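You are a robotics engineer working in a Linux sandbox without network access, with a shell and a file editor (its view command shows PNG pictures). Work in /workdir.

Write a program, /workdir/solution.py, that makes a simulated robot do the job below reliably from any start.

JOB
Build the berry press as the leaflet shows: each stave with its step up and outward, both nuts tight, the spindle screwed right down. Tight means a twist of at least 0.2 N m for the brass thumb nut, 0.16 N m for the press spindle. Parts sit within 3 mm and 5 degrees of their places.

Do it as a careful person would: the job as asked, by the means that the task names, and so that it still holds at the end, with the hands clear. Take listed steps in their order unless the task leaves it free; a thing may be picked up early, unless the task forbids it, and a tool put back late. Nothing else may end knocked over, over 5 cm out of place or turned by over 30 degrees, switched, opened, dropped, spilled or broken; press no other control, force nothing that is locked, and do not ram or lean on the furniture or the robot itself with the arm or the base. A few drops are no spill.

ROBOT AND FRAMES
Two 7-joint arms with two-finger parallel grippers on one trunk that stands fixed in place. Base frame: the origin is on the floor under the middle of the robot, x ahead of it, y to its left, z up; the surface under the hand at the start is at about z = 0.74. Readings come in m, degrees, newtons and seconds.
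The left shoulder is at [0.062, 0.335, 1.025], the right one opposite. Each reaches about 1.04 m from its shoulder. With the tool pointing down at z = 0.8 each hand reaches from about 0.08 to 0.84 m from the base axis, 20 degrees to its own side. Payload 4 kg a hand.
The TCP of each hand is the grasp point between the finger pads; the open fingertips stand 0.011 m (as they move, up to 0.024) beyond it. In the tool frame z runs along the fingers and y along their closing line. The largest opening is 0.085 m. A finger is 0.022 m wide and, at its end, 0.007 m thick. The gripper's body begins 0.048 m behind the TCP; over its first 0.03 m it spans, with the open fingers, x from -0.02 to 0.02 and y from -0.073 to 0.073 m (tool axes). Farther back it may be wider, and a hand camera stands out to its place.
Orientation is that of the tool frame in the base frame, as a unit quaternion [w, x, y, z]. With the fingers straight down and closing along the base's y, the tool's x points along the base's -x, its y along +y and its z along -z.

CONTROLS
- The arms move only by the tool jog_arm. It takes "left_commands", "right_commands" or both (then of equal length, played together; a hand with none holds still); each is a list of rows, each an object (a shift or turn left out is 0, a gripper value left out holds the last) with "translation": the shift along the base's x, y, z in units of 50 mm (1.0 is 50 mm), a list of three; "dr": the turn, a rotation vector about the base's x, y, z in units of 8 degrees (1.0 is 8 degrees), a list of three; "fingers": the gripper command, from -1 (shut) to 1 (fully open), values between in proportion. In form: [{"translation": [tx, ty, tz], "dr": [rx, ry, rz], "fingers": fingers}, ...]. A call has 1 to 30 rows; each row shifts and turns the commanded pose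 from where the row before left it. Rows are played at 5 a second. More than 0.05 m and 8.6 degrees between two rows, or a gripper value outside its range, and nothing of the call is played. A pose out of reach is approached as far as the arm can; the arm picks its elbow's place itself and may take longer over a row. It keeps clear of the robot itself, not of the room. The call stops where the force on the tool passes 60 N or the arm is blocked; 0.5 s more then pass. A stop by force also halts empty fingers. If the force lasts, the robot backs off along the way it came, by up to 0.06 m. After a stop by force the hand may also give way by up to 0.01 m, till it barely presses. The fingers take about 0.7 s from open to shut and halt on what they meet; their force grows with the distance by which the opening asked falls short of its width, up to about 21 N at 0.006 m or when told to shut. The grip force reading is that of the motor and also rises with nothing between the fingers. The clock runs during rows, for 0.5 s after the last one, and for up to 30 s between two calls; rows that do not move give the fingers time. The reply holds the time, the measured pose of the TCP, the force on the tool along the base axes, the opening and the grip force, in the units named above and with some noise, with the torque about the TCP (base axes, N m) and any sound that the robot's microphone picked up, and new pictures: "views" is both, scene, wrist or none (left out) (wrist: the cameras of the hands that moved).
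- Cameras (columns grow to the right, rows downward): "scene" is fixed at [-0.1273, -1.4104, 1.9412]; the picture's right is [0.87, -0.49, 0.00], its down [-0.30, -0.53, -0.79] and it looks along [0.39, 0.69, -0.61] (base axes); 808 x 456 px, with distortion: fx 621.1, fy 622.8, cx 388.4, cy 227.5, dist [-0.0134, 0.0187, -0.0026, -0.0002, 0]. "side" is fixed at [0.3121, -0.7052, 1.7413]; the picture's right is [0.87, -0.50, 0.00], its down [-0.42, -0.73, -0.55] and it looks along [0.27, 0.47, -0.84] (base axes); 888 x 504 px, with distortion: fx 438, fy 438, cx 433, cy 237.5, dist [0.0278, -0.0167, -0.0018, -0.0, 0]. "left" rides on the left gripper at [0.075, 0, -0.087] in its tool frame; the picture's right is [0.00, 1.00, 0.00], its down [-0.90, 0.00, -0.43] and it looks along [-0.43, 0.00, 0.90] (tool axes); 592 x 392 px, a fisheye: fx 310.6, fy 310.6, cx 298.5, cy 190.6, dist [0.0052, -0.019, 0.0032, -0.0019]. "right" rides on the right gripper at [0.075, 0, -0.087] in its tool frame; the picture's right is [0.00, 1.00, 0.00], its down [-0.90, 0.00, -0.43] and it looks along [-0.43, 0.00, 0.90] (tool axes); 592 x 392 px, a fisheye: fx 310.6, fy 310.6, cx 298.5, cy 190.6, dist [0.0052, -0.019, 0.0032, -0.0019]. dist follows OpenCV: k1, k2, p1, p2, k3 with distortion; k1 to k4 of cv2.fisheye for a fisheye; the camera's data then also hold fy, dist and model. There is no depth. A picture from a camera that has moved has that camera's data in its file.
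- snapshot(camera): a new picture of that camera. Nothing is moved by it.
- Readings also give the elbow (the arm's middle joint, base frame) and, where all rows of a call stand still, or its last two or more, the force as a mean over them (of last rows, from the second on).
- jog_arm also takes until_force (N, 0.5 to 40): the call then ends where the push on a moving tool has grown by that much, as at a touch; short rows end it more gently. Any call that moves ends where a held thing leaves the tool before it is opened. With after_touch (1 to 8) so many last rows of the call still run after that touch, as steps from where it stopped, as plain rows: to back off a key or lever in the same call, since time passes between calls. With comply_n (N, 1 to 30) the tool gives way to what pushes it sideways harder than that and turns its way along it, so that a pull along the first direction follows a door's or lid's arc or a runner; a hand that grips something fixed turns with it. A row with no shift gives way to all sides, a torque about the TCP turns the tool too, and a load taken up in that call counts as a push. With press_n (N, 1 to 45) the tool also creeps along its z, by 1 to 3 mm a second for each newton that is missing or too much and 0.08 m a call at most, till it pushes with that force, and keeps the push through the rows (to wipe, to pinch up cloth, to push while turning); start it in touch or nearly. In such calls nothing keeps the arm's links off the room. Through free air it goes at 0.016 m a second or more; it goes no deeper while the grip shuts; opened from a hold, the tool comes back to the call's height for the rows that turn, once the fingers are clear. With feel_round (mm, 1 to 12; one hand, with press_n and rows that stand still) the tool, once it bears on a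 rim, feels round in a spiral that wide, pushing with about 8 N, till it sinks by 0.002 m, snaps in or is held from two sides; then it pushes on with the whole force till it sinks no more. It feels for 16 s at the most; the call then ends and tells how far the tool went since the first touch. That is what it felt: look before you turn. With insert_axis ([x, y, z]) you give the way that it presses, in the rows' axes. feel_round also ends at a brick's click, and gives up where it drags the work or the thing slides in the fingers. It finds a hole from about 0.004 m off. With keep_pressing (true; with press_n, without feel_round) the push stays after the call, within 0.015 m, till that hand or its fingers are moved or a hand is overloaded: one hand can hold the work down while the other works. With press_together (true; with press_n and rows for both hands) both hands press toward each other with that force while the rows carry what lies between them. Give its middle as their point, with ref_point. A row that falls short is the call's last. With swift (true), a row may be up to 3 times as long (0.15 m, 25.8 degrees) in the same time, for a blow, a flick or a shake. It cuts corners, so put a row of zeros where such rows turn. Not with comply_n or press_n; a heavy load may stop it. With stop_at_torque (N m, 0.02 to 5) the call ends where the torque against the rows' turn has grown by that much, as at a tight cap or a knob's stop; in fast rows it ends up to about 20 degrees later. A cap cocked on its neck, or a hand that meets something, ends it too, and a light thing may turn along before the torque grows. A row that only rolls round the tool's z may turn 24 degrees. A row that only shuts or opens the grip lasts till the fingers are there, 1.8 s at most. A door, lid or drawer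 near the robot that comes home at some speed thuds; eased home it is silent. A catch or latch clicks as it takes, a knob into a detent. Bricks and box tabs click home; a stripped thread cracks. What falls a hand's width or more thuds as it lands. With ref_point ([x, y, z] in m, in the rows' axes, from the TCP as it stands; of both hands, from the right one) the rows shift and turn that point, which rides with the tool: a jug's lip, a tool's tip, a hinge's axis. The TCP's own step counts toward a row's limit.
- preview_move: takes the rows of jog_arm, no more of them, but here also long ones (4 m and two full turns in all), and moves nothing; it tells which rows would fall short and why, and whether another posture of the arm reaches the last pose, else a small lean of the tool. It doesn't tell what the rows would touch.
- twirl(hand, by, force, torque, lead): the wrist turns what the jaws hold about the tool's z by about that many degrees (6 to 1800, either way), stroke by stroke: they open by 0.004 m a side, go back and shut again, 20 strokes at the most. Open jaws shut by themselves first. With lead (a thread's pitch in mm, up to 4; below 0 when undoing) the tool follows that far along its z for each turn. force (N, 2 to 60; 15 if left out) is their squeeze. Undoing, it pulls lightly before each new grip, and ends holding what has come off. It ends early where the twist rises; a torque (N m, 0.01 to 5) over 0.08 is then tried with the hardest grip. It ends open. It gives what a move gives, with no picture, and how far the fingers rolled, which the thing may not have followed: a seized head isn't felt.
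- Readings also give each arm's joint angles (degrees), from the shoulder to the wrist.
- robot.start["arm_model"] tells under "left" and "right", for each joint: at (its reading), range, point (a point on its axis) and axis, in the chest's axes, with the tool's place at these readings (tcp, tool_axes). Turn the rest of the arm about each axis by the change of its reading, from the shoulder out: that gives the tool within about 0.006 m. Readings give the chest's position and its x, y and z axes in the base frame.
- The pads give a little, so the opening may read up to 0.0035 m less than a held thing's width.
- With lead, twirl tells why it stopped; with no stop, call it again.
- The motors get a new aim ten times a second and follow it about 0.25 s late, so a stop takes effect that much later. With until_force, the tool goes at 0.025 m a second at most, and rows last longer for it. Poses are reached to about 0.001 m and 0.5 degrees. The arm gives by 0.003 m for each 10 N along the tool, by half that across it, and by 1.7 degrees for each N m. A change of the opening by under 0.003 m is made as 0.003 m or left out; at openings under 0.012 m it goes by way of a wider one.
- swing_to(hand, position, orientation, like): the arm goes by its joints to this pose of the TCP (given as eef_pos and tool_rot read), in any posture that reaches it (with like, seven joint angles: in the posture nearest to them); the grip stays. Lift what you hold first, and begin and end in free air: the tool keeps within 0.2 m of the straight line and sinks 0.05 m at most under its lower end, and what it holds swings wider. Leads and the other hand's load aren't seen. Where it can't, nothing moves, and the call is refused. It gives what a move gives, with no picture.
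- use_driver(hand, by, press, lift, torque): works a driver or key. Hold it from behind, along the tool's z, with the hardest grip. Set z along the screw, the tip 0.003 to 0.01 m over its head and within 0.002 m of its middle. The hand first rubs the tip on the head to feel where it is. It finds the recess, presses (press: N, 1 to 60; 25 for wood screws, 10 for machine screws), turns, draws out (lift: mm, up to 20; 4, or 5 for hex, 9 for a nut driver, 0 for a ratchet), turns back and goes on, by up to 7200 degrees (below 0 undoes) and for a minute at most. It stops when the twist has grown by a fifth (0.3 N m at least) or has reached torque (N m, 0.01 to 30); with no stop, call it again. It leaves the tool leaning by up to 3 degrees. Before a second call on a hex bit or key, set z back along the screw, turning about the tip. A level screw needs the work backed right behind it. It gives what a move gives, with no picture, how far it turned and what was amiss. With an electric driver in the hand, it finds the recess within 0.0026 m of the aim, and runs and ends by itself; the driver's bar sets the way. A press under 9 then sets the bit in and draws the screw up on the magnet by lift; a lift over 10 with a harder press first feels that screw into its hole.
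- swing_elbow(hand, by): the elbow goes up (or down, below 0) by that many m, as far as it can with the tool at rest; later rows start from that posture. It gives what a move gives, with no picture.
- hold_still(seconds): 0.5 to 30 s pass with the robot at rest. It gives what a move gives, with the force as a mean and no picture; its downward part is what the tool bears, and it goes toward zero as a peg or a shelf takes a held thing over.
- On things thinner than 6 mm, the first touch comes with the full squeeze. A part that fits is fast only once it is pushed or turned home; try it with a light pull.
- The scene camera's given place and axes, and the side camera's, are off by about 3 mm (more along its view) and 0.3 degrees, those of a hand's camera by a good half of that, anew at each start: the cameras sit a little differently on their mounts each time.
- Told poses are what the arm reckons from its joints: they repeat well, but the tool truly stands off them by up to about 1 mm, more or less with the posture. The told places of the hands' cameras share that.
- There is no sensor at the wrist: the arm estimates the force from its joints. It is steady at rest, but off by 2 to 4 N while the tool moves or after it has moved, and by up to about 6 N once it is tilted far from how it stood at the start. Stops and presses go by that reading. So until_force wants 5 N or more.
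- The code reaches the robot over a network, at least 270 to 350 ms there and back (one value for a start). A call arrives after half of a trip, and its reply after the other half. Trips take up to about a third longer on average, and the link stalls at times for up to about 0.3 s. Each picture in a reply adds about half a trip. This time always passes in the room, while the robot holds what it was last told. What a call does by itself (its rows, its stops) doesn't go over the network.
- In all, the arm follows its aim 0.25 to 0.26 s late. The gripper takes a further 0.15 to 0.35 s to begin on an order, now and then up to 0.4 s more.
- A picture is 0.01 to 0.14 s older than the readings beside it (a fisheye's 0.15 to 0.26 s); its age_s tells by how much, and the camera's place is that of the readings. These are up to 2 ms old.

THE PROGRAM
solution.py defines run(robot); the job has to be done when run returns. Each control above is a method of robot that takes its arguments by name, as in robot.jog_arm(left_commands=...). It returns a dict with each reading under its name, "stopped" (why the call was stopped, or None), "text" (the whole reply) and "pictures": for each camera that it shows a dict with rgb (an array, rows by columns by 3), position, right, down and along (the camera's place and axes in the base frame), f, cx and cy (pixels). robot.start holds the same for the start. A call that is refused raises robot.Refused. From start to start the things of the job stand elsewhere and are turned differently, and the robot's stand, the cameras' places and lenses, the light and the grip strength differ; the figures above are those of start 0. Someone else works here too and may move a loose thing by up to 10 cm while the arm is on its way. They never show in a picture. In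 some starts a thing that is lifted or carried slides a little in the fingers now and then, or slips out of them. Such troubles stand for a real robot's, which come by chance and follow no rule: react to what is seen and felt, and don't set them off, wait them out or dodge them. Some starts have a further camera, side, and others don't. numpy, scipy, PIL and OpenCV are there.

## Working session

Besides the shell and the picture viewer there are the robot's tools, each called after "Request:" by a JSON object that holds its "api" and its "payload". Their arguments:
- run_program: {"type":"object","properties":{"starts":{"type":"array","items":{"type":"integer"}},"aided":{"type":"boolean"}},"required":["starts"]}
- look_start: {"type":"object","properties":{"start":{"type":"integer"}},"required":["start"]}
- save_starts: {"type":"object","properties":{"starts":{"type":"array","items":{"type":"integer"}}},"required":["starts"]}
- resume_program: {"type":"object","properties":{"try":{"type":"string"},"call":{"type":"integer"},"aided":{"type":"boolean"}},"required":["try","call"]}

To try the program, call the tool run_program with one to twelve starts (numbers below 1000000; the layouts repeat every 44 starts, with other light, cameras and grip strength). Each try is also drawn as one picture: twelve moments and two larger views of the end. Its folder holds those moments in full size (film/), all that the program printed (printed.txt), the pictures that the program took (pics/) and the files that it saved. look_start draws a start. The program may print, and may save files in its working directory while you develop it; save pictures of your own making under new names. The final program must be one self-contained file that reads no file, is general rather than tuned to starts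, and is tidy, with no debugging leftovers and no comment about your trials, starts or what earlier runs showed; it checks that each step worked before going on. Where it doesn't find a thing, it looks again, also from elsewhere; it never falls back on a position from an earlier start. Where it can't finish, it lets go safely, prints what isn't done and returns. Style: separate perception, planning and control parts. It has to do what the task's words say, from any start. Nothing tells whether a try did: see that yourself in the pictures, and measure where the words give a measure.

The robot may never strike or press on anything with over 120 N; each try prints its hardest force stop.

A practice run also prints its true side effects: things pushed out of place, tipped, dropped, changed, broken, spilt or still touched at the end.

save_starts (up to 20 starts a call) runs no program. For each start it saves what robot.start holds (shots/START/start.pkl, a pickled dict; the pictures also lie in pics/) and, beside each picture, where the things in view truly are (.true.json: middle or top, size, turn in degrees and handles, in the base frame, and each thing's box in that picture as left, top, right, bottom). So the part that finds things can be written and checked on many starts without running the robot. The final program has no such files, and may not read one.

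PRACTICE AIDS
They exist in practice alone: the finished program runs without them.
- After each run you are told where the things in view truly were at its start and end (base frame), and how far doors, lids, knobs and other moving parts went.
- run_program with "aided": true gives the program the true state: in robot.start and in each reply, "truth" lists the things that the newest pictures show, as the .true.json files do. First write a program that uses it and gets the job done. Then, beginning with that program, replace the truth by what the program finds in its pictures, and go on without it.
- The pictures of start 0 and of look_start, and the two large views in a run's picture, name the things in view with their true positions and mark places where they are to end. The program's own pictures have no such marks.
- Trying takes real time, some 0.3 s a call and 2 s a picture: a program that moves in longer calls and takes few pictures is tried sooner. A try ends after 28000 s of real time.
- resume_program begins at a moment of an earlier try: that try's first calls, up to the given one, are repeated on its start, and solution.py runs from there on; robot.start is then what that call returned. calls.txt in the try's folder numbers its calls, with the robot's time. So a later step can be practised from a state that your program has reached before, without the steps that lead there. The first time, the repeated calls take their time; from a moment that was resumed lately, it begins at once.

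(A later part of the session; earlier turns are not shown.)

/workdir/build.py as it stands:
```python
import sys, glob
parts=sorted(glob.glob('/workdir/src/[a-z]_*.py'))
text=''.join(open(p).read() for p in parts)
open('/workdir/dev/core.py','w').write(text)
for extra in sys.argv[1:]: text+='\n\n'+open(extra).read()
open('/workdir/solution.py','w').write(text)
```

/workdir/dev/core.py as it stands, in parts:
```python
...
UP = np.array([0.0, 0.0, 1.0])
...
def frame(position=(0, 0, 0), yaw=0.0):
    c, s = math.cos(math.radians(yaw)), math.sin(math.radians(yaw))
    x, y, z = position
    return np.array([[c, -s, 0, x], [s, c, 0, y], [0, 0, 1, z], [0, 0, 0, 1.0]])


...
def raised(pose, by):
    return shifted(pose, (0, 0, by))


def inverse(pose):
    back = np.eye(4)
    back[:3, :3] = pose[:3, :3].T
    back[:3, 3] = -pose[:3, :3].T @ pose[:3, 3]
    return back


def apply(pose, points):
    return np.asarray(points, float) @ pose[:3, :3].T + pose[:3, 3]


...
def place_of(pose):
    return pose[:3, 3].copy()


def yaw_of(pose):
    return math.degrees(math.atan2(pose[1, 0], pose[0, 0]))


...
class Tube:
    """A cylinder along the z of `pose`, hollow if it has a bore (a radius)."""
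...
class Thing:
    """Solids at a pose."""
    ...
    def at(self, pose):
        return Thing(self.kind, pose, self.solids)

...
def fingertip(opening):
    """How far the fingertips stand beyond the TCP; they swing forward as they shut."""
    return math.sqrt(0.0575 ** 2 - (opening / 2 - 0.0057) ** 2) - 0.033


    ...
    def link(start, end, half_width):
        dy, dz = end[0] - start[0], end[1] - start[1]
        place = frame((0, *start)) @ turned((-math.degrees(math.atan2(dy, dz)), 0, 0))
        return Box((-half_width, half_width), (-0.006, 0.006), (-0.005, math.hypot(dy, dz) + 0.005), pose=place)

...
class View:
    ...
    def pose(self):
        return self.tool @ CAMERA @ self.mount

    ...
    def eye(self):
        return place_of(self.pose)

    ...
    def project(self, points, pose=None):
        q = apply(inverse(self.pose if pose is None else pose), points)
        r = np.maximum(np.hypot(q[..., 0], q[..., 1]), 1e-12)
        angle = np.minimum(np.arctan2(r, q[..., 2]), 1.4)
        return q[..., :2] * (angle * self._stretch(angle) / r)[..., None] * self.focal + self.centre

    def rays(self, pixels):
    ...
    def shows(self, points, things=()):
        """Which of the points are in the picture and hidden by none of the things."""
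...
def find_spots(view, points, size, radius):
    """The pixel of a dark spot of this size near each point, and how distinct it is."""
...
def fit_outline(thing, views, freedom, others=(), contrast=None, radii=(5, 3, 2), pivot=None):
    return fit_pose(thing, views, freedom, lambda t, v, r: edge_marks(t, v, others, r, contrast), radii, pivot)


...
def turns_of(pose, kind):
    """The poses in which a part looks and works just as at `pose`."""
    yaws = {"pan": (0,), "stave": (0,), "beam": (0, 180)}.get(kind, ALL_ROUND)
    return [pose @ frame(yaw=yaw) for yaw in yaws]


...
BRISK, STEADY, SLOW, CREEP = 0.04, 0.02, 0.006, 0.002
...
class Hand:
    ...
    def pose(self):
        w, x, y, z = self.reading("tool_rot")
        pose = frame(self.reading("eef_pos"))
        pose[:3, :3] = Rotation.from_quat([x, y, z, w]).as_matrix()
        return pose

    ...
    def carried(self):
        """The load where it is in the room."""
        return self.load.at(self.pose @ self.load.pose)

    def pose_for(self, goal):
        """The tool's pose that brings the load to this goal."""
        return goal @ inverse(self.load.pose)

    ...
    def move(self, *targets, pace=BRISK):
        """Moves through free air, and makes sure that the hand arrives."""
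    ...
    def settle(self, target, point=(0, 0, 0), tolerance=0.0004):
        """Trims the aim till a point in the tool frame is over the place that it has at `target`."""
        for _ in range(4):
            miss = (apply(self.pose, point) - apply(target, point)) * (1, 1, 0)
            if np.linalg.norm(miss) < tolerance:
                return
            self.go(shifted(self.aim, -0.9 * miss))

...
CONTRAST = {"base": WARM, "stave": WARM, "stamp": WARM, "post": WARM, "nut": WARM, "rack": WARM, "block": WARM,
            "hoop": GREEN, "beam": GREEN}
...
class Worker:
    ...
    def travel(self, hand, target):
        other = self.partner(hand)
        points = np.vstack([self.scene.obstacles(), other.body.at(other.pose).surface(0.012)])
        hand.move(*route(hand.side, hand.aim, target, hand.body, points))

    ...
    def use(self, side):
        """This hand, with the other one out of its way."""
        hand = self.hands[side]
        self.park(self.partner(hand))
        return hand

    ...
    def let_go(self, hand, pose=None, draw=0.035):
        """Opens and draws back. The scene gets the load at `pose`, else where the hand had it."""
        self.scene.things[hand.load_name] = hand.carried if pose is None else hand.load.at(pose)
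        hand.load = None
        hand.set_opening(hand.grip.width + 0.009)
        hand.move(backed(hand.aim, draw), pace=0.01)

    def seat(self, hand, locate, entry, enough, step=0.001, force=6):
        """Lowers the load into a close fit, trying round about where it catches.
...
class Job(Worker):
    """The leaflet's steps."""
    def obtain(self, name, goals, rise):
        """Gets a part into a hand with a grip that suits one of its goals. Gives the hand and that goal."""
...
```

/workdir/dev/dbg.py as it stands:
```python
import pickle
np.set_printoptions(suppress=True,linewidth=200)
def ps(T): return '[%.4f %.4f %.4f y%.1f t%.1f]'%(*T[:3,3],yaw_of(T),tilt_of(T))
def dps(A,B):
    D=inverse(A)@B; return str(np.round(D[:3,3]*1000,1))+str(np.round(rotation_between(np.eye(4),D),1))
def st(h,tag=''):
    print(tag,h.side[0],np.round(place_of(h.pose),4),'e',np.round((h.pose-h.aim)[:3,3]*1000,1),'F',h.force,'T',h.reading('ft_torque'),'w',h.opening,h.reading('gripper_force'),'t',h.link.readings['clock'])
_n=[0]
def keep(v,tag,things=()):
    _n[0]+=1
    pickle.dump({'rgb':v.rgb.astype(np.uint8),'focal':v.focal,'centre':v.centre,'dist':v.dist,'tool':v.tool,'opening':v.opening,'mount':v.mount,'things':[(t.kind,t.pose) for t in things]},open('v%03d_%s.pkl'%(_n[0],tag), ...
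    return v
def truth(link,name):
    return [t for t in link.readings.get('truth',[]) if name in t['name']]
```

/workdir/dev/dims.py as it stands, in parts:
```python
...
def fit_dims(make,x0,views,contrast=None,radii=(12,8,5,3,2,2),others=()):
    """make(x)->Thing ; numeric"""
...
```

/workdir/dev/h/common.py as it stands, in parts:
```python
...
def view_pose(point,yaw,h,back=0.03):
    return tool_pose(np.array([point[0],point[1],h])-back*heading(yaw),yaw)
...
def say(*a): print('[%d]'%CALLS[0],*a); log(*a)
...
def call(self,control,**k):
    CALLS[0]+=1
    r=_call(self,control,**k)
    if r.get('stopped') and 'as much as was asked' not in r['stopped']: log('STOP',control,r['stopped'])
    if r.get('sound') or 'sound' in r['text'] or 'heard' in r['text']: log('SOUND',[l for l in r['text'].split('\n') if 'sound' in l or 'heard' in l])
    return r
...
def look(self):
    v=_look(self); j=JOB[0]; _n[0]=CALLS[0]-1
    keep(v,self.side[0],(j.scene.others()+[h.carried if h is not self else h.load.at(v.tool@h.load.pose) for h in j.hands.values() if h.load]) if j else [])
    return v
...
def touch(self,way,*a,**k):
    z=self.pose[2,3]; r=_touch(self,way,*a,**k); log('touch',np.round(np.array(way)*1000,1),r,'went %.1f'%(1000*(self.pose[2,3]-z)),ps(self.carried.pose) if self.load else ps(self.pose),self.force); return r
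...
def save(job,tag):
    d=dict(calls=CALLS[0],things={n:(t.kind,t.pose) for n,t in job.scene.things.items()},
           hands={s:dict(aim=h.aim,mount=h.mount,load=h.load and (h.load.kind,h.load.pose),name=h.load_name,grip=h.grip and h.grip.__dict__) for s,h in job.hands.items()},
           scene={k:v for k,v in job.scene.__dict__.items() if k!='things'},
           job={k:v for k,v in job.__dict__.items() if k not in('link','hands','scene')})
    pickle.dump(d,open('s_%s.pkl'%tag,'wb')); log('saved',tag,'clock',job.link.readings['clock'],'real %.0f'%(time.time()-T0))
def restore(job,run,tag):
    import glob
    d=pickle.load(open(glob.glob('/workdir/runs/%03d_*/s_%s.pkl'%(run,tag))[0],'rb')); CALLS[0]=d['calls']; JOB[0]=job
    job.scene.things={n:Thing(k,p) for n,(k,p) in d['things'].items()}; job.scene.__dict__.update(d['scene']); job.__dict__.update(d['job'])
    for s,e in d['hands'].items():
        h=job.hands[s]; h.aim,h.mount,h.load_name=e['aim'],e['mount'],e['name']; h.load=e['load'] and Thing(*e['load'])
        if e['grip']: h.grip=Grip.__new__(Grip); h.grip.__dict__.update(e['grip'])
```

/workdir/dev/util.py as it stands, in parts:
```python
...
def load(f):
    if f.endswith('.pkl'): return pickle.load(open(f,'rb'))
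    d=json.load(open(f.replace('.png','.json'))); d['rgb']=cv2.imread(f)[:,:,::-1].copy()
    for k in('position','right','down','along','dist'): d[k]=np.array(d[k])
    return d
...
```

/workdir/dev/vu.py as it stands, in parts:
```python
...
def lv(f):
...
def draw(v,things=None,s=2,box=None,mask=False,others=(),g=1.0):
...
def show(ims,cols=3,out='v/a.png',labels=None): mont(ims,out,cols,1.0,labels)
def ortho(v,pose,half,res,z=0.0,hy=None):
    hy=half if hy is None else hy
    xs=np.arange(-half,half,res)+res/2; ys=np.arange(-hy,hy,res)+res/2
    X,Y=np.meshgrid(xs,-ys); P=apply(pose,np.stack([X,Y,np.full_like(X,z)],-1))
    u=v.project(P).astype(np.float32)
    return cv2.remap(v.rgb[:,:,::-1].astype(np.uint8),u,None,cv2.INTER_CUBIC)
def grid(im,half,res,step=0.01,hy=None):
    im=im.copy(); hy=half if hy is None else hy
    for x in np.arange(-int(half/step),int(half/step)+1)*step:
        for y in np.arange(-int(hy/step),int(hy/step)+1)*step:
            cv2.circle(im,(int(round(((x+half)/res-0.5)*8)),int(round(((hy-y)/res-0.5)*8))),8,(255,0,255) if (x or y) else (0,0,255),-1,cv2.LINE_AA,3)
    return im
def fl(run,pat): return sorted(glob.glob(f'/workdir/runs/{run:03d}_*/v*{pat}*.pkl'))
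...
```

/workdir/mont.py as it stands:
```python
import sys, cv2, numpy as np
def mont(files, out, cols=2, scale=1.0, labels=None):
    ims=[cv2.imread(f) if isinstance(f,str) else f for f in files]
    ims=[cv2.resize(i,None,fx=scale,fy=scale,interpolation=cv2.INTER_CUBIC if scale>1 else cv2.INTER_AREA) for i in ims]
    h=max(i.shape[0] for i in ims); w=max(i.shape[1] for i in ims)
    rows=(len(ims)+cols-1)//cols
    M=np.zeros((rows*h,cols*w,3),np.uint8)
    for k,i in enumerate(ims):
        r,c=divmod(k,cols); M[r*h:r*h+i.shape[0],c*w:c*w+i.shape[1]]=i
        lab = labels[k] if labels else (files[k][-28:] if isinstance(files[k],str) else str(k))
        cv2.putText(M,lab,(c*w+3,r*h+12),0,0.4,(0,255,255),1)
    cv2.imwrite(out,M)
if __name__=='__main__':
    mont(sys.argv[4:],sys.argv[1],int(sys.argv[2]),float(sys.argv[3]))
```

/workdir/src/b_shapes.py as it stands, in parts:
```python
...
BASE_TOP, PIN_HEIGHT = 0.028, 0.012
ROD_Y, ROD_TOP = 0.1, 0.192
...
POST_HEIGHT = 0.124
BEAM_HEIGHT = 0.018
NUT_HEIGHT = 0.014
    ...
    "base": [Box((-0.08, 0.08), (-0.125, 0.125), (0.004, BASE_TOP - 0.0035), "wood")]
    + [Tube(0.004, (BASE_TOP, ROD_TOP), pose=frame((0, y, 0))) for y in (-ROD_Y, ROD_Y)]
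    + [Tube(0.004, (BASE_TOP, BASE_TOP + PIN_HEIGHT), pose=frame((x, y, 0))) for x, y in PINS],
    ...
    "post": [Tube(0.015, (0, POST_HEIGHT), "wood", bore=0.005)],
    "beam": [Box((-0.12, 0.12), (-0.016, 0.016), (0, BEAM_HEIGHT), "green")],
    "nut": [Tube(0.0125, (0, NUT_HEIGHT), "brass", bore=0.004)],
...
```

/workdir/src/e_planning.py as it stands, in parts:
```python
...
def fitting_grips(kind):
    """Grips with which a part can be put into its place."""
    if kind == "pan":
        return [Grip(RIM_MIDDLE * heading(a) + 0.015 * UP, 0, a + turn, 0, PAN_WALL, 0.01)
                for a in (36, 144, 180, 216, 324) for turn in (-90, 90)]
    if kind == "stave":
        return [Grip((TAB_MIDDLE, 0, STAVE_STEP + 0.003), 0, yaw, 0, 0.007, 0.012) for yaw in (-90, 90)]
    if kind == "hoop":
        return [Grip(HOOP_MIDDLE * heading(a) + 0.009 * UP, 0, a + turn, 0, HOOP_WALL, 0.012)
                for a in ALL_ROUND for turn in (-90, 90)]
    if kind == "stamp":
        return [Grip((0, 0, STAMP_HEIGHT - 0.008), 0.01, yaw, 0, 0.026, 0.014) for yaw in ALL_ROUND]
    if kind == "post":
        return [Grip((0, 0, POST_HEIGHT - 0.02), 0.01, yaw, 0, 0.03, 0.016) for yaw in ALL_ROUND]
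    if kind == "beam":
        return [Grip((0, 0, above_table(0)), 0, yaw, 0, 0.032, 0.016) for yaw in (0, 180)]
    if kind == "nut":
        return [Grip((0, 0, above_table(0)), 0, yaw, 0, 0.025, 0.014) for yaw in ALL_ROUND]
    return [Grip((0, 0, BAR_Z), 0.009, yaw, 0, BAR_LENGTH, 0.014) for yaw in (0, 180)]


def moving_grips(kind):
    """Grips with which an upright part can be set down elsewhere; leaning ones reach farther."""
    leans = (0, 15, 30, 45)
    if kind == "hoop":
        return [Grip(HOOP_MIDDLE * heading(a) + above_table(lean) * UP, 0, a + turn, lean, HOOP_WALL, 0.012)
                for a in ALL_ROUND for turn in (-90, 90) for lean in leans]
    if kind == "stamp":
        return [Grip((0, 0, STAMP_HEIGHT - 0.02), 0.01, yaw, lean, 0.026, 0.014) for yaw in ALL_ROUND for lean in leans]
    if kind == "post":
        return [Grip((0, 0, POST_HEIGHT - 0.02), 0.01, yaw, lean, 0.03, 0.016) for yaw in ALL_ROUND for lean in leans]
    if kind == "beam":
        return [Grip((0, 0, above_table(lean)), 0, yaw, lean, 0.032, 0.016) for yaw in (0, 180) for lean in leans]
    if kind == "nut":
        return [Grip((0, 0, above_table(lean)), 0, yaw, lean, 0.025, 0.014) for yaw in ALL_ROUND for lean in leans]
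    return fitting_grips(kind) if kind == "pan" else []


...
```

View /workdir/v/a.png

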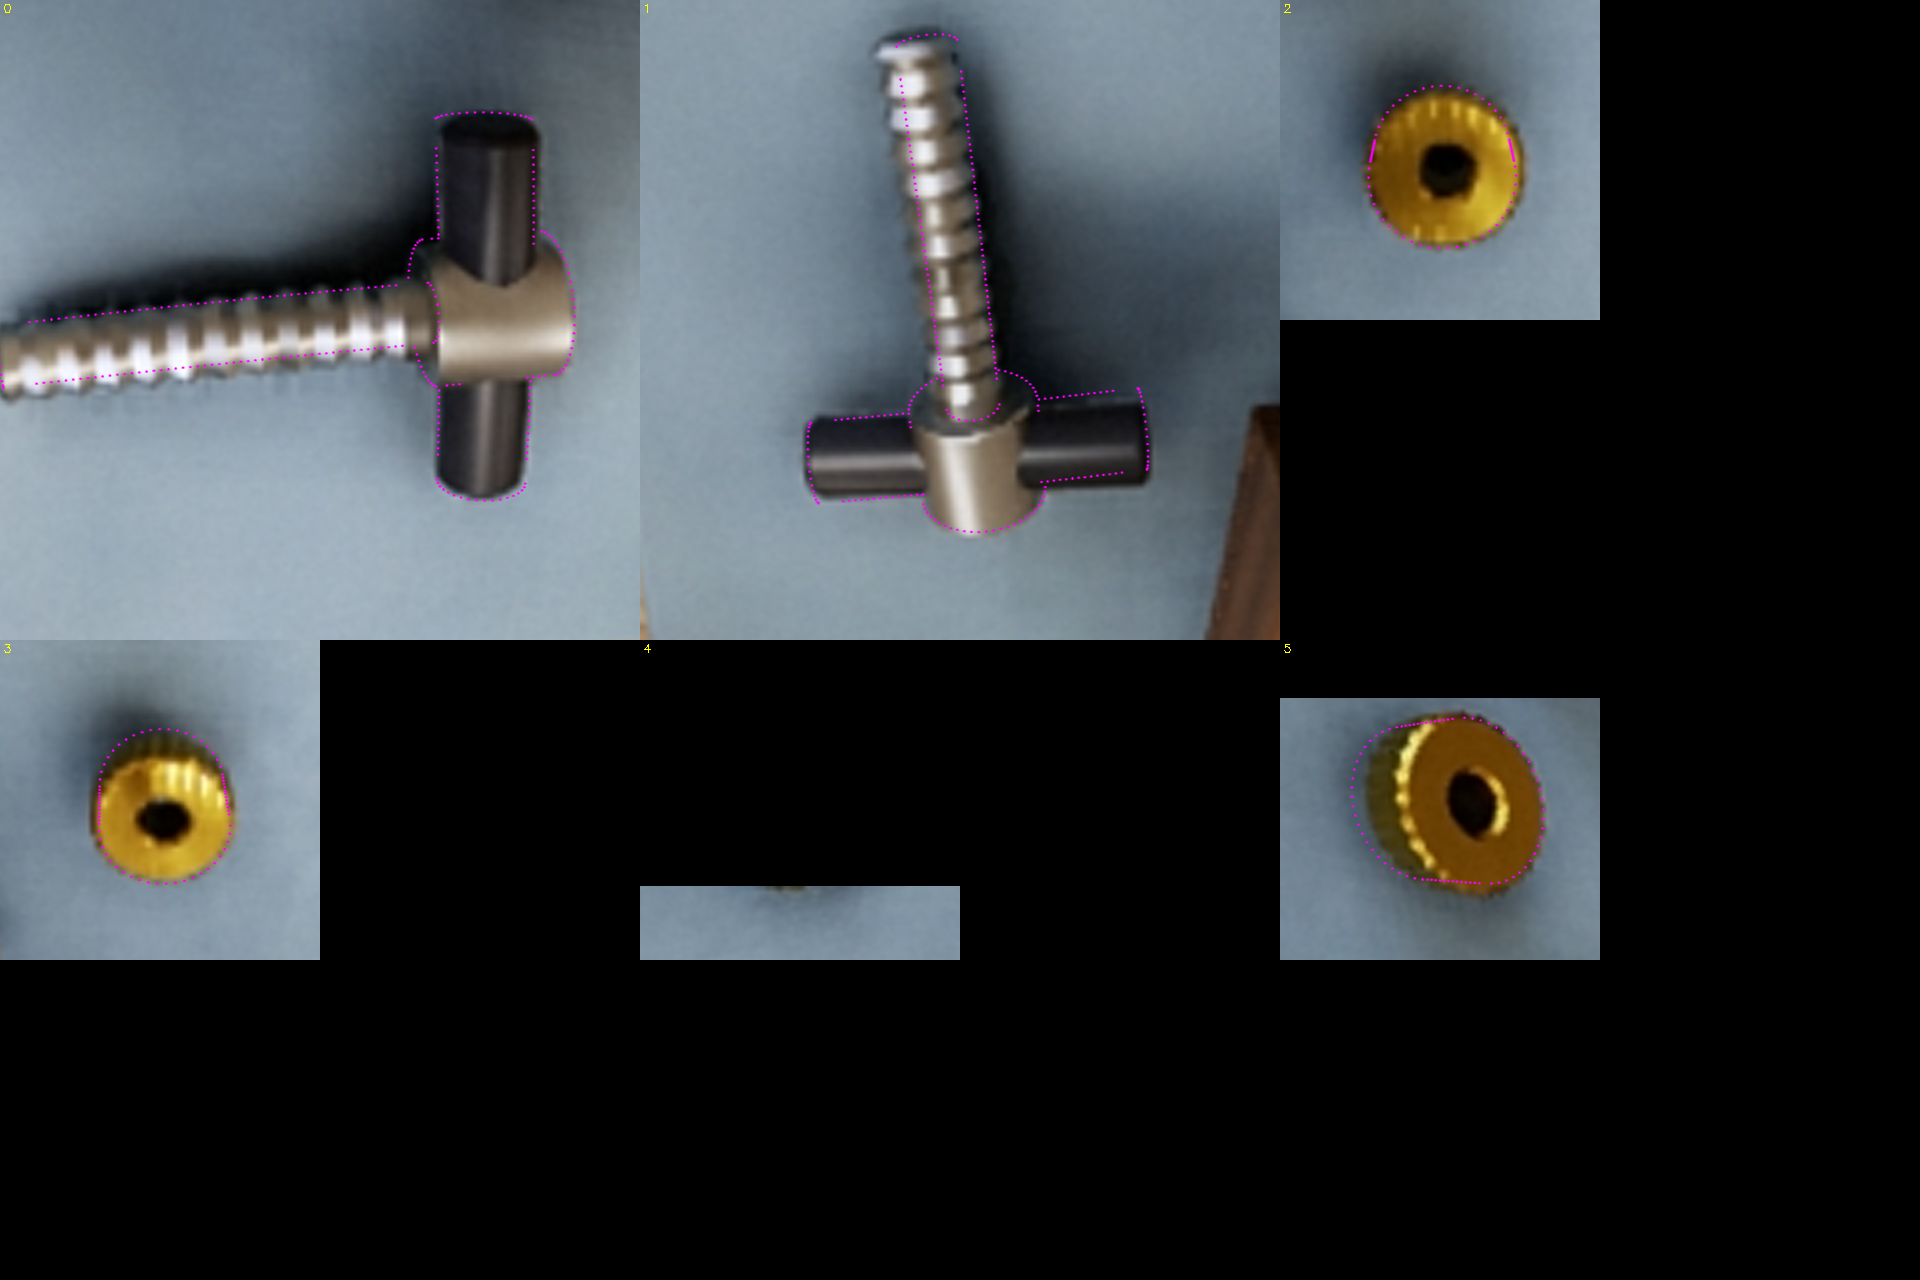

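View /workdir/v/b.png

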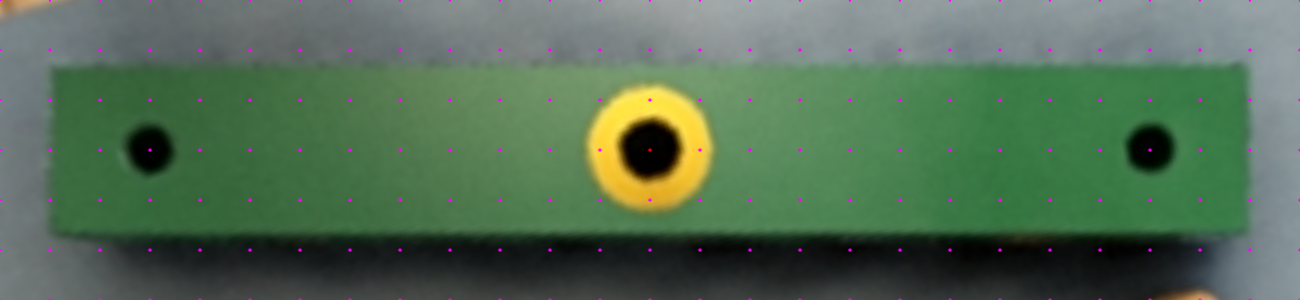

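```bash
cd /workdir/dev; cat > t.py <<'EOF'
from vu import *
vs=[lv(f) for f in fl(24,'')]
b=frame((0.3537,0.0504,0.74),73.24)
ims=[draw(v,[],s=5,box=(apply(b,(x,0,0.01)),60,35),g=0.6) for v,x in ((vs[6],0.05),(vs[7],-0.05),(vs[8],-0.09),(vs[3],0.05),(vs[4],0.07),(vs[5],-0.07))]
show(ims,2)
EOF
python3 t.py
```

```text
(no output)
```

View /workdir/v/a.png

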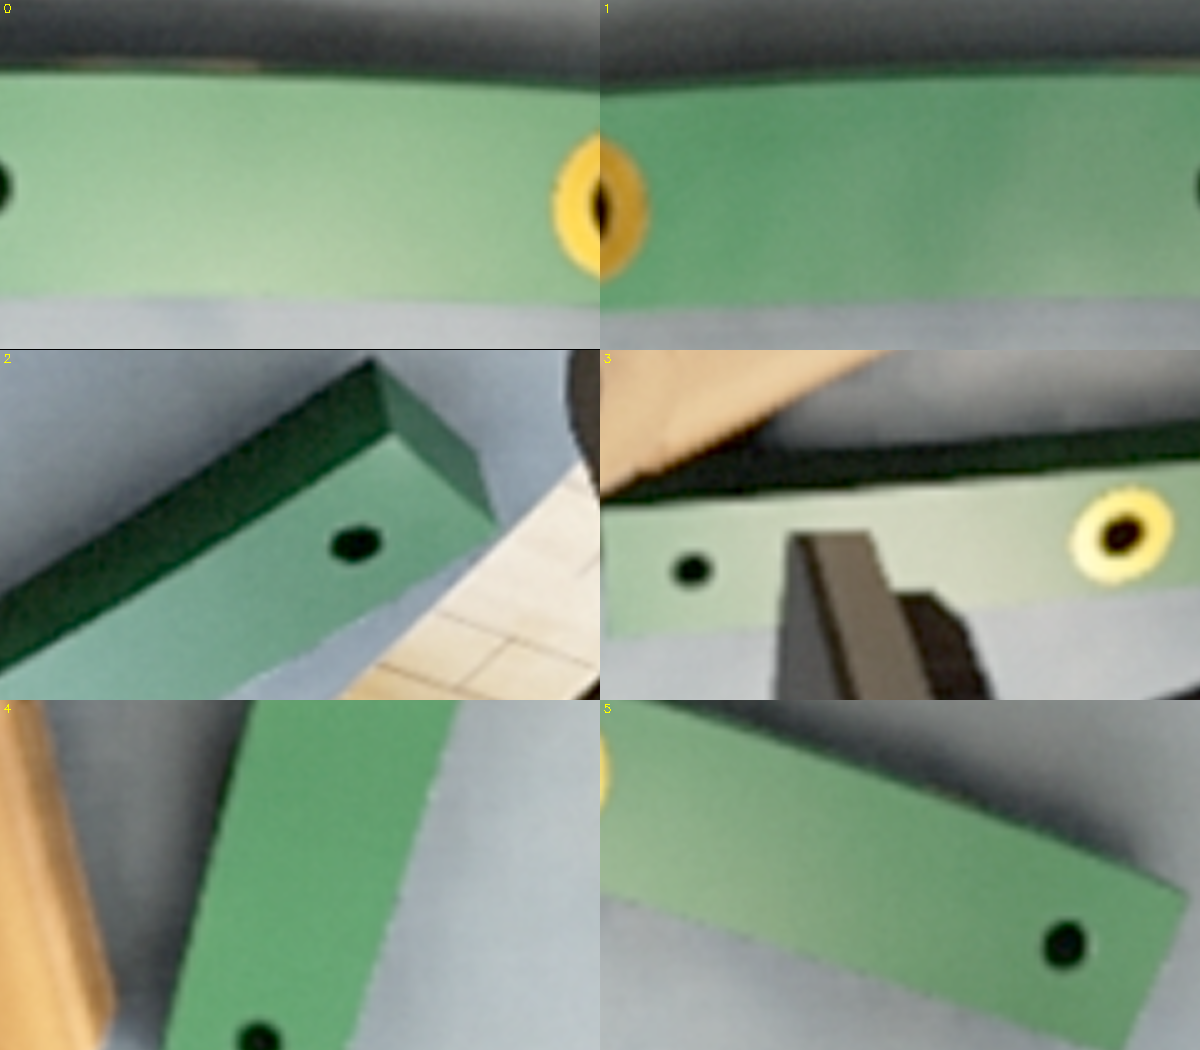

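```bash
cd /workdir; sed -i 's/^BEAM_HEIGHT = 0.018/BEAM_HEIGHT = 0.022/; s/Box((-0.12, 0.12), (-0.016, 0.016), (0, BEAM_HEIGHT)/Box((-0.12, 0.12), (-0.017, 0.017), (0, BEAM_HEIGHT)/; s/Tube(0.004, (BASE_TOP, ROD_TOP), pose=/Tube(0.004, (BASE_TOP, ROD_TOP), "steel", pose=/' src/b_shapes.py; sed -i 's/0, 0.032, 0.016) for yaw in (0, 180)\]/0, 0.034, 0.016) for yaw in (0, 180)]/; s/lean, 0.032, 0.016)/lean, 0.034, 0.016)/' src/e_planning.py; python3 build.py; cd dev; cat > t.py <<'EOF'
from vu import *
vs=[lv(f) for r in (21,22,23,24) for f in fl(r,'')]
ims=[]
for v in vs:
    base=[t for t in v.things if t.kind=='base'][0]
    others=[t for t in v.things if t.kind!='base']
    for y in (-0.1,0.1):
        rod=Thing('rod',base.pose@frame((0,y,0)),[Tube(0.004,(BASE_TOP,ROD_TOP),'steel')])
        top=apply(rod.pose,[(0,0,ROD_TOP+0.001)])
        if not v.shows(top,others)[0] or np.linalg.norm(top-v.eye)>0.25: continue
        f=fit_outline(rod,[v],(0.002,0.002,0,0,0,0),others,None,(5,3,2))
        print(v.name[-24:],y,dps(rod.pose,f.pose),round(f.support,2),f.count,np.round(np.linalg.norm(top-v.eye),2))
        ims.append(draw(v,[rod.at(f.pose)],s=4,box=(top[0],35,35),others=others))
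show(ims,6)
EOF
python3 t.py
```

```text
ns/021_start5/v314_l.pkl -0.1 [-0.6 -0.7  0. ][0. 0. 0.] 0.94 148 0.2
ns/021_start5/v316_l.pkl -0.1 [-0.5 -0.4  0. ][0. 0. 0.] 0.91 152 0.17
ns/021_start5/v316_l.pkl 0.1 [-0.6  0.1  0. ][0. 0. 0.] 0.92 150 0.19
ns/023_start5/v343_l.pkl 0.1 [-0.1 -0.1  0. ][0. 0. 0.] 0.92 154 0.17
ns/023_start5/v349_l.pkl 0.1 [-0.3  0.2  0. ][0. 0. 0.] 0.93 178 0.13
ns/024_start5/v369_l.pkl 0.1 [-1.1  0.9  0. ][0. 0. 0.] 0.78 40 0.14
ns/024_start5/v387_l.pkl -0.1 [-2.1  0.4  0. ][0. 0. 0.] 0.62 39 0.14
```

View /workdir/v/a.png

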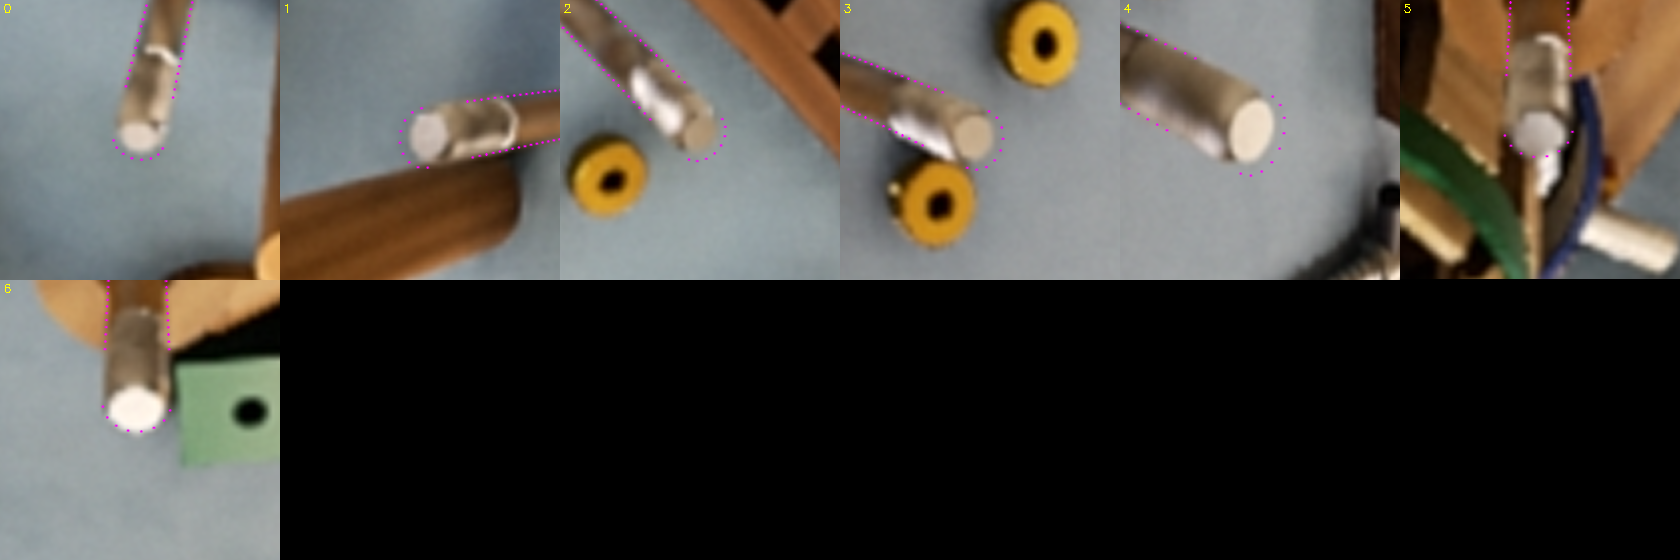

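```bash
cd /workdir
sed -i 's/Tube(0.004, (BASE_TOP, ROD_TOP), "steel"/Tube(0.004, (BASE_TOP, ROD_TOP - 0.001), "steel"/' src/b_shapes.py
cat >> dev/h/common.py <<'EOF'
def held_fit(job,hand,free=(0.002,0.002,0.002,3,3,3),z=0.012):
    v=hand.look()
    t=hand.load.at(v.tool@hand.load.pose)
    f=fit_outline(t,[v],free,job.scene.others(),CONTRAST.get(t.kind),(8,4,3,2),v.tool@frame((0,0,z)))
    return v,f
def txt(r): say(r['text'][:r['text'].find('clock')] if 'clock' in r['text'] else r['text'], r.get('stopped'))
EOF
cat > dev/h/p12.py <<'EOF'
def run(robot):
    job=Job(robot); restore(job,24,'posts')
    L,R=job.hands['left'],job.hands['right']; S=job.scene
    pan=S['pan']; base=S['base']; S['beam'].pose=frame((0.3537,0.0504,0.74),73.24)
    vs=[]
    for yaw in (-40,50):
        job.travel(L,view_pose(place_of(base.pose),yaw,1.03,0.03)); vs.append(L.look())
    f=fit_outline(base,vs,(0.002,0.002,0,0,0,1),S.others('base'),None,(4,3,2)); base.pose=f.pose
    hand,goal=job.obtain('beam',turns_of(base.pose@frame((0,0,BASE_TOP+POST_HEIGHT),90),'beam'),0.06)
    say(hand.side,ps(goal)); st(hand,'held')
    v,f=held_fit(job,hand,(0.002,0.001,0.001,1,2,1)); hand.load.pose=inverse(v.tool)@f.pose
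    job.travel(hand,raised(hand.pose_for(goal),0.055))
    v,f=held_fit(job,hand,(0.002,0.001,0.001,1,2,1))
    job.seat(hand,lambda:goal,0.04,0.032); st(hand,'in')
    hand.touch(-0.035*UP,8,SLOW); st(hand,'down'); say(dps(goal,hand.carried.pose))
    job.let_go(hand,goal,0.05); hand.look()
    save(job,'beam')
    goals=turns_of(base.pose@frame((0,ROD_Y,ROD_TOP)),'nut')
    hand,goal=job.obtain('nut0',goals,0.03)
    say(hand.side,ps(goal)); st(hand,'held')
    v,f=held_fit(job,hand,(0.002,0.001,0.001,1,2,0)); hand.load.pose=inverse(v.tool)@f.pose
    hover=raised(hand.pose_for(goal),0.006)
    job.travel(hand,raised(hover,0.02)); hand.look(); hand.move(hover); hand.settle(hover); hand.look()
    hand.touch(-0.012*UP,5); st(hand,'on'); say(dps(goal,hand.carried.pose))
    save(job,'nutover')
EOF
python3 build.py dev/dbg.py dev/h/common.py dev/h/p12.py
```

```text
(no output)
```

Request:
{"api": "resume_program", "payload": {"try": "024_start5", "call": 408}}

```text
start 5: the program ran to its end; ended at 864 s after 46 calls; force stops 0; side effects: bp nut1 is still touched; picture: runs/025_start5/film.png
truly, at the start (base frame, m): press base middle [0.576, 0.033, 0.836], turned -92.0 degrees; juice pan middle [0.543, 0.297, 0.755], turned -95.0 degrees; basket stave middle [0.564, -0.144, 0.792], turned -96.0 degrees; basket stave middle [0.559, -0.186, 0.792], turned -96.0 degrees; basket stave middle [0.555, -0.228, 0.792], turned -96.0 degrees; basket stave middle [0.55, -0.269, 0.792], turned -96.0 degrees; basket stave middle [0.546, -0.311, 0.792], turned -96.0 degrees; basket stave middle [0.616, -0.15, 0.792], turned -96.0 degrees; basket stave middle [0.611, -0.192, 0.792], turned -96.0 degrees; basket stave middle [0.607, -0.233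, 0.792], turned -96.0 degrees; basket stave middle [0.602, -0.275, 0.792], turned -96.0 degrees; basket stave middle [0.597, -0.317, 0.792], turned -96.0 degrees; green hoop middle [0.598, 0.473, 0.748], turned 63.0 degrees; press stamp middle [0.378, 0.372, 0.788], turned -66.0 degrees; press post middle [0.424, 0.212, 0.802], turned -5.0 degrees; press post middle [0.414, 0.455, 0.802], turned 87.0 degrees
truly, at the end (base frame, m): press base middle [0.51, 0.037, 0.836], turned -81.0 degrees; juice pan middle [0.494, 0.036, 0.783], turned -80.0 degrees; basket stave middle [0.531, 0.0, 0.819], turned 28.0 degrees; basket stave middle [0.55, 0.019, 0.819], turned 64.0 degrees; basket stave middle [0.553, 0.047, 0.819], turned 100.0 degrees; basket stave middle [0.541, 0.07, 0.819], turned 136.0 degrees; basket stave middle [0.516, 0.082, 0.819], turned 172.0 degrees; basket stave middle [0.489, 0.078, 0.819], turned -152.0 degrees; basket stave middle [0.471, 0.058, 0.819], turned -116.0 degrees; basket stave middle [0.467, 0.032, 0.819], turned -80.0 degrees; basket stave middle [0.48, 0.008, 0.819], turned -44.0 degrees; basket stave middle [0.504, -0.004, 0.819], turned -8.0 degrees; green hoop middle [0.511, 0.04, 0.855], turned 14.0 degrees; press stamp middle [0.51, 0.04, 0.838], turned -85.0 degrees; press post middle [0.495, 0.137, 0.83], turned 0.0 degrees; press post middle [0.525, -0.062, 0.83], turned 5.0 degrees
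[421] right [0.5100 0.0370 0.8920 y98.7 t0.0]
held r [0.3539 0.0506 0.7965] e [-0.6  0.4  0.6] F [ 0.5  1.4 -4.9] T [-0.29, 0.19, -0.15] w 0.0341 42.6 t 807.5
in r [0.51   0.0372 0.9463] e [-0.3  0.9 -0.1] F [ 1.8  0.6 -2.4] T [-0.14, 0.34, -0.02] w 0.0341 43.6 t 821.3
down r [0.5105 0.0374 0.9184] e [0.2 1.1 0. ] F [0.5 0.  0.3] T [0.0, 0.23, -0.03] w 0.0341 43.2 t 823.7
[431] [ 0.5 -0.5 -0. ][ 0.   0.1 -0. ]
[444] left [0.5251 -0.0618 0.9320 y8.7 t0.0]
held l [ 0.4394 -0.1411  0.7959] e [ 1.   0.3 -0.7] F [-0.7  0.  -1.7] T [0.19, -0.22, -0.07] w 0.0257 42.4 t 849.6
on l [ 0.5265 -0.0631  0.9573] e [1.2 0.3 0. ] F [-0.8  0.8  0.4] T [-0.13, -0.14, 0.04] w 0.0257 43.1 t 863.9
[454] [ 0. -0.  0.][-0.3 -0.1 -0.2]
```

```bash
cd /workdir; cat runs/025_start5/log.txt; cd dev; cat > t.py <<'EOF'
from vu import *
vs=[lv(f) for f in fl(25,'')]
print(len(vs))
ims=[]
for v in vs[2:]:
    h=[t for t in v.things if t.kind in('beam','nut','base')]
    ims.append(draw(v,h,s=1,box=(100,20,500,360),others=v.things))
show(ims,4)
EOF
python3 t.py
```

```text
[412] fit base [-0.4 -0.2  0. ][0. 0. 0.] 0.84 606
[416] fit beam [ 1.2 -0.1  0. ][ 0.   0.  -0.1] 0.95 372
[419] touch [  0.   0. -22.] False went -22.1 [0.3545 0.0512 0.7661 y73.2 t179.5] [1.  0.2 1.7]
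[421] right [0.5100 0.0370 0.8920 y98.7 t0.0]
[422] fit beam [ 0.1  0.1 -0.1][-0.  -0.4 -0. ] 0.83 246
[424] fit beam [ 0.1  0.  -0.9][ 0.  -0.1  0. ] 0.74 249
[430] touch [ -0.  -0. -15.] False went -15.2 [0.5099 0.0373 0.9199 y98.8 t0.2] [ 1.8  0.6 -2.4]
[431] touch [ -0.  -0. -35.] True went -27.9 [0.5103 0.0376 0.8920 y98.7 t0.1] [0.5 0.  0.3]
[431] [ 0.5 -0.5 -0. ][ 0.   0.1 -0. ]
[434] saved beam clock 828.3 real 52
[438] fit nut [ 0.3 -0.8  0. ][ 0.  0. -0.] 0.68 106
[442] touch [  0.   0. -22.] False went -21.9 [0.4392 -0.1411 0.7654 y-60.1 t180.0] [-0.1  1.8  0.4]
[444] left [0.5251 -0.0618 0.9320 y8.7 t0.0]
[445] fit nut [-1.6  2.2  0.1][ 0.6  0.4 -0. ] 0.43 69
[454] touch [ -0.  -0. -12.] True went -5.0 [0.5251 -0.0618 0.9320 y8.6 t0.3] [-0.8  0.8  0.4]
[454] [ 0. -0.  0.][-0.3 -0.1 -0.2]
[454] saved nutover clock 863.9 real 66
10
```

View /workdir/v/a.png

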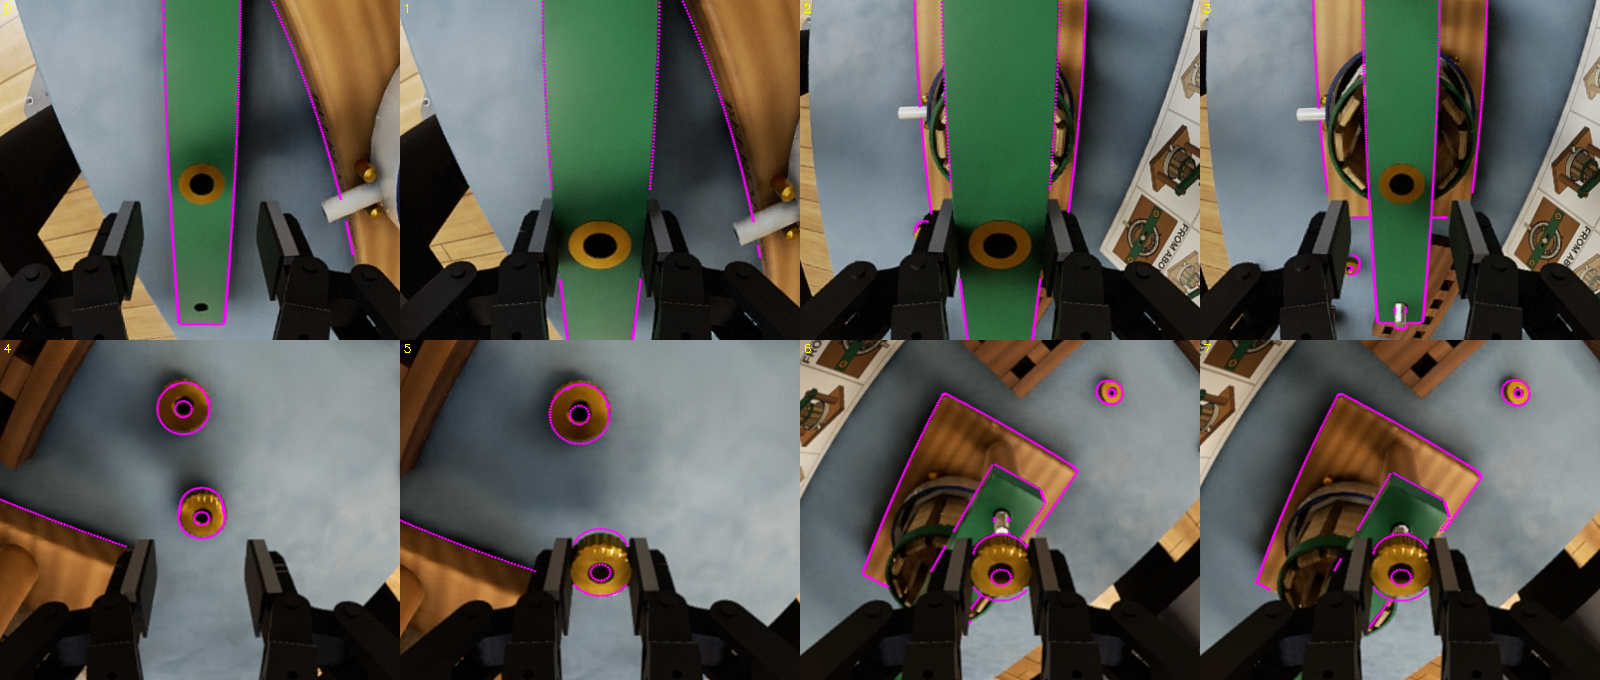

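```bash
cd /workdir/dev; cat > t.py <<'EOF'
from vu import *
vs=[lv(f) for f in fl(24,'')][8:]+[lv(f) for f in fl(25,'')][6:8]
ims=[]
for c in ((0.439,-0.1415),(0.4765,-0.1875)):
    A=np.zeros((3,3)); b=np.zeros(3); use=[]
    for v in vs[:5] if c[0]<0.45 else vs:
        p=np.array([(*c,0.755)])
        if not v.shows(p)[0]: continue
        u,_=find_spots(v,p,0.0075,6); d=v.rays(u)[0]; M=np.eye(3)-np.outer(d,d); A+=M; b+=M@v.eye; use.append((v,u))
    P=np.linalg.solve(A,b); print(np.round(P*1000,2),[np.round(v.project(P)-u[0],1) for v,u in use])
    for v,u in use:
        im=ortho(v,frame(P),0.02,0.0002); ims.append(grid(im,0.02,0.0002,0.005))
vs=[lv(f) for f in fl(25,'')]
for v in vs[7:]:
    P=apply(v.tool,(0,0,fingertip(0.0257)+0.0025-0.0145))
    im=ortho(v,frame(P,yaw_of(v.tool)),0.02,0.0002); ims.append(grid(im,0.02,0.0002,0.005))
show(ims,6)
EOF
python3 t.py
```

```text
[ 438.97 -142.46  754.28] [array([-0.5,  1. ]), array([ 0.2, -0.8]), array([0. , 0.7]), array([0. , 0.6])]
[ 476.4  -188.55  754.42] [array([-0.9, -0.9]), array([0.4, 0.1]), array([-0.5,  0.6]), array([-0.3,  0.7]), array([0. , 1.1])]
```

View /workdir/v/a.png

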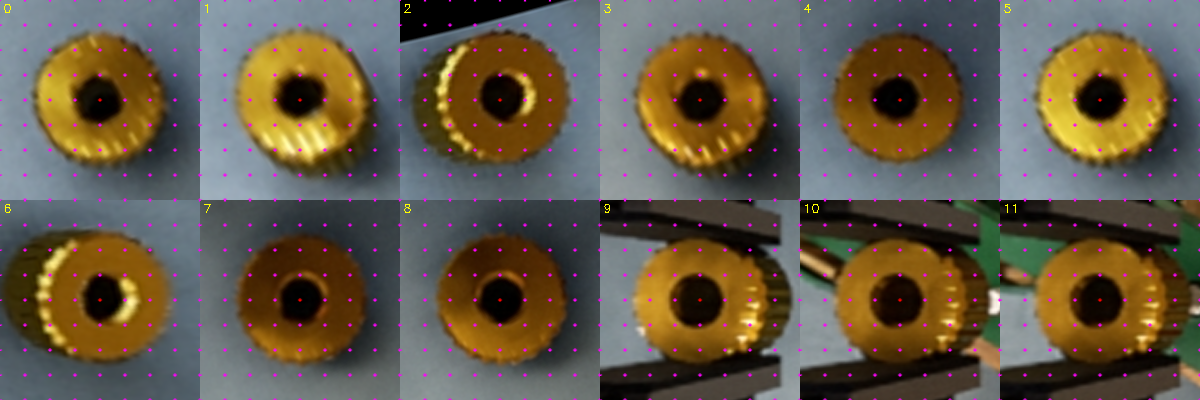

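```bash
cd /workdir; cat > dev/h/p13.py <<'EOF'
def run(robot):
    job=Job(robot); restore(job,25,'nutover')
    L,R=job.hands['left'],job.hands['right']; S=job.scene
    base=S['base']; hand=L
    hand.load.pose[:2,3]=(-0.0007,0)
    goal=base.pose@frame((0,ROD_Y,ROD_TOP),yaw_of(L.carried.pose)-yaw_of(base.pose))
    hover=raised(hand.pose_for(goal),0.004)
    hand.move(raised(hand.aim,0.007),hover,pace=SLOW); hand.settle(hover)
    hand.touch(-0.012*UP,5); st(hand,'on'); say(dps(goal,hand.carried.pose))
    save(job,'nuton')
    for k in range(2):
        r=job.link.call('twirl',hand='left',by=360,lead=2.0,torque=0.3); say(r['text'] if k==0 else r['text'][:300]); st(hand); hand.aim=hand.pose
        hand.look()
    say({k:v for k,v in r.items() if k not in('text','pictures') and not k.startswith(('left','right'))})
EOF
python3 build.py dev/dbg.py dev/h/common.py dev/h/p13.py
```

```text
(no output)
```

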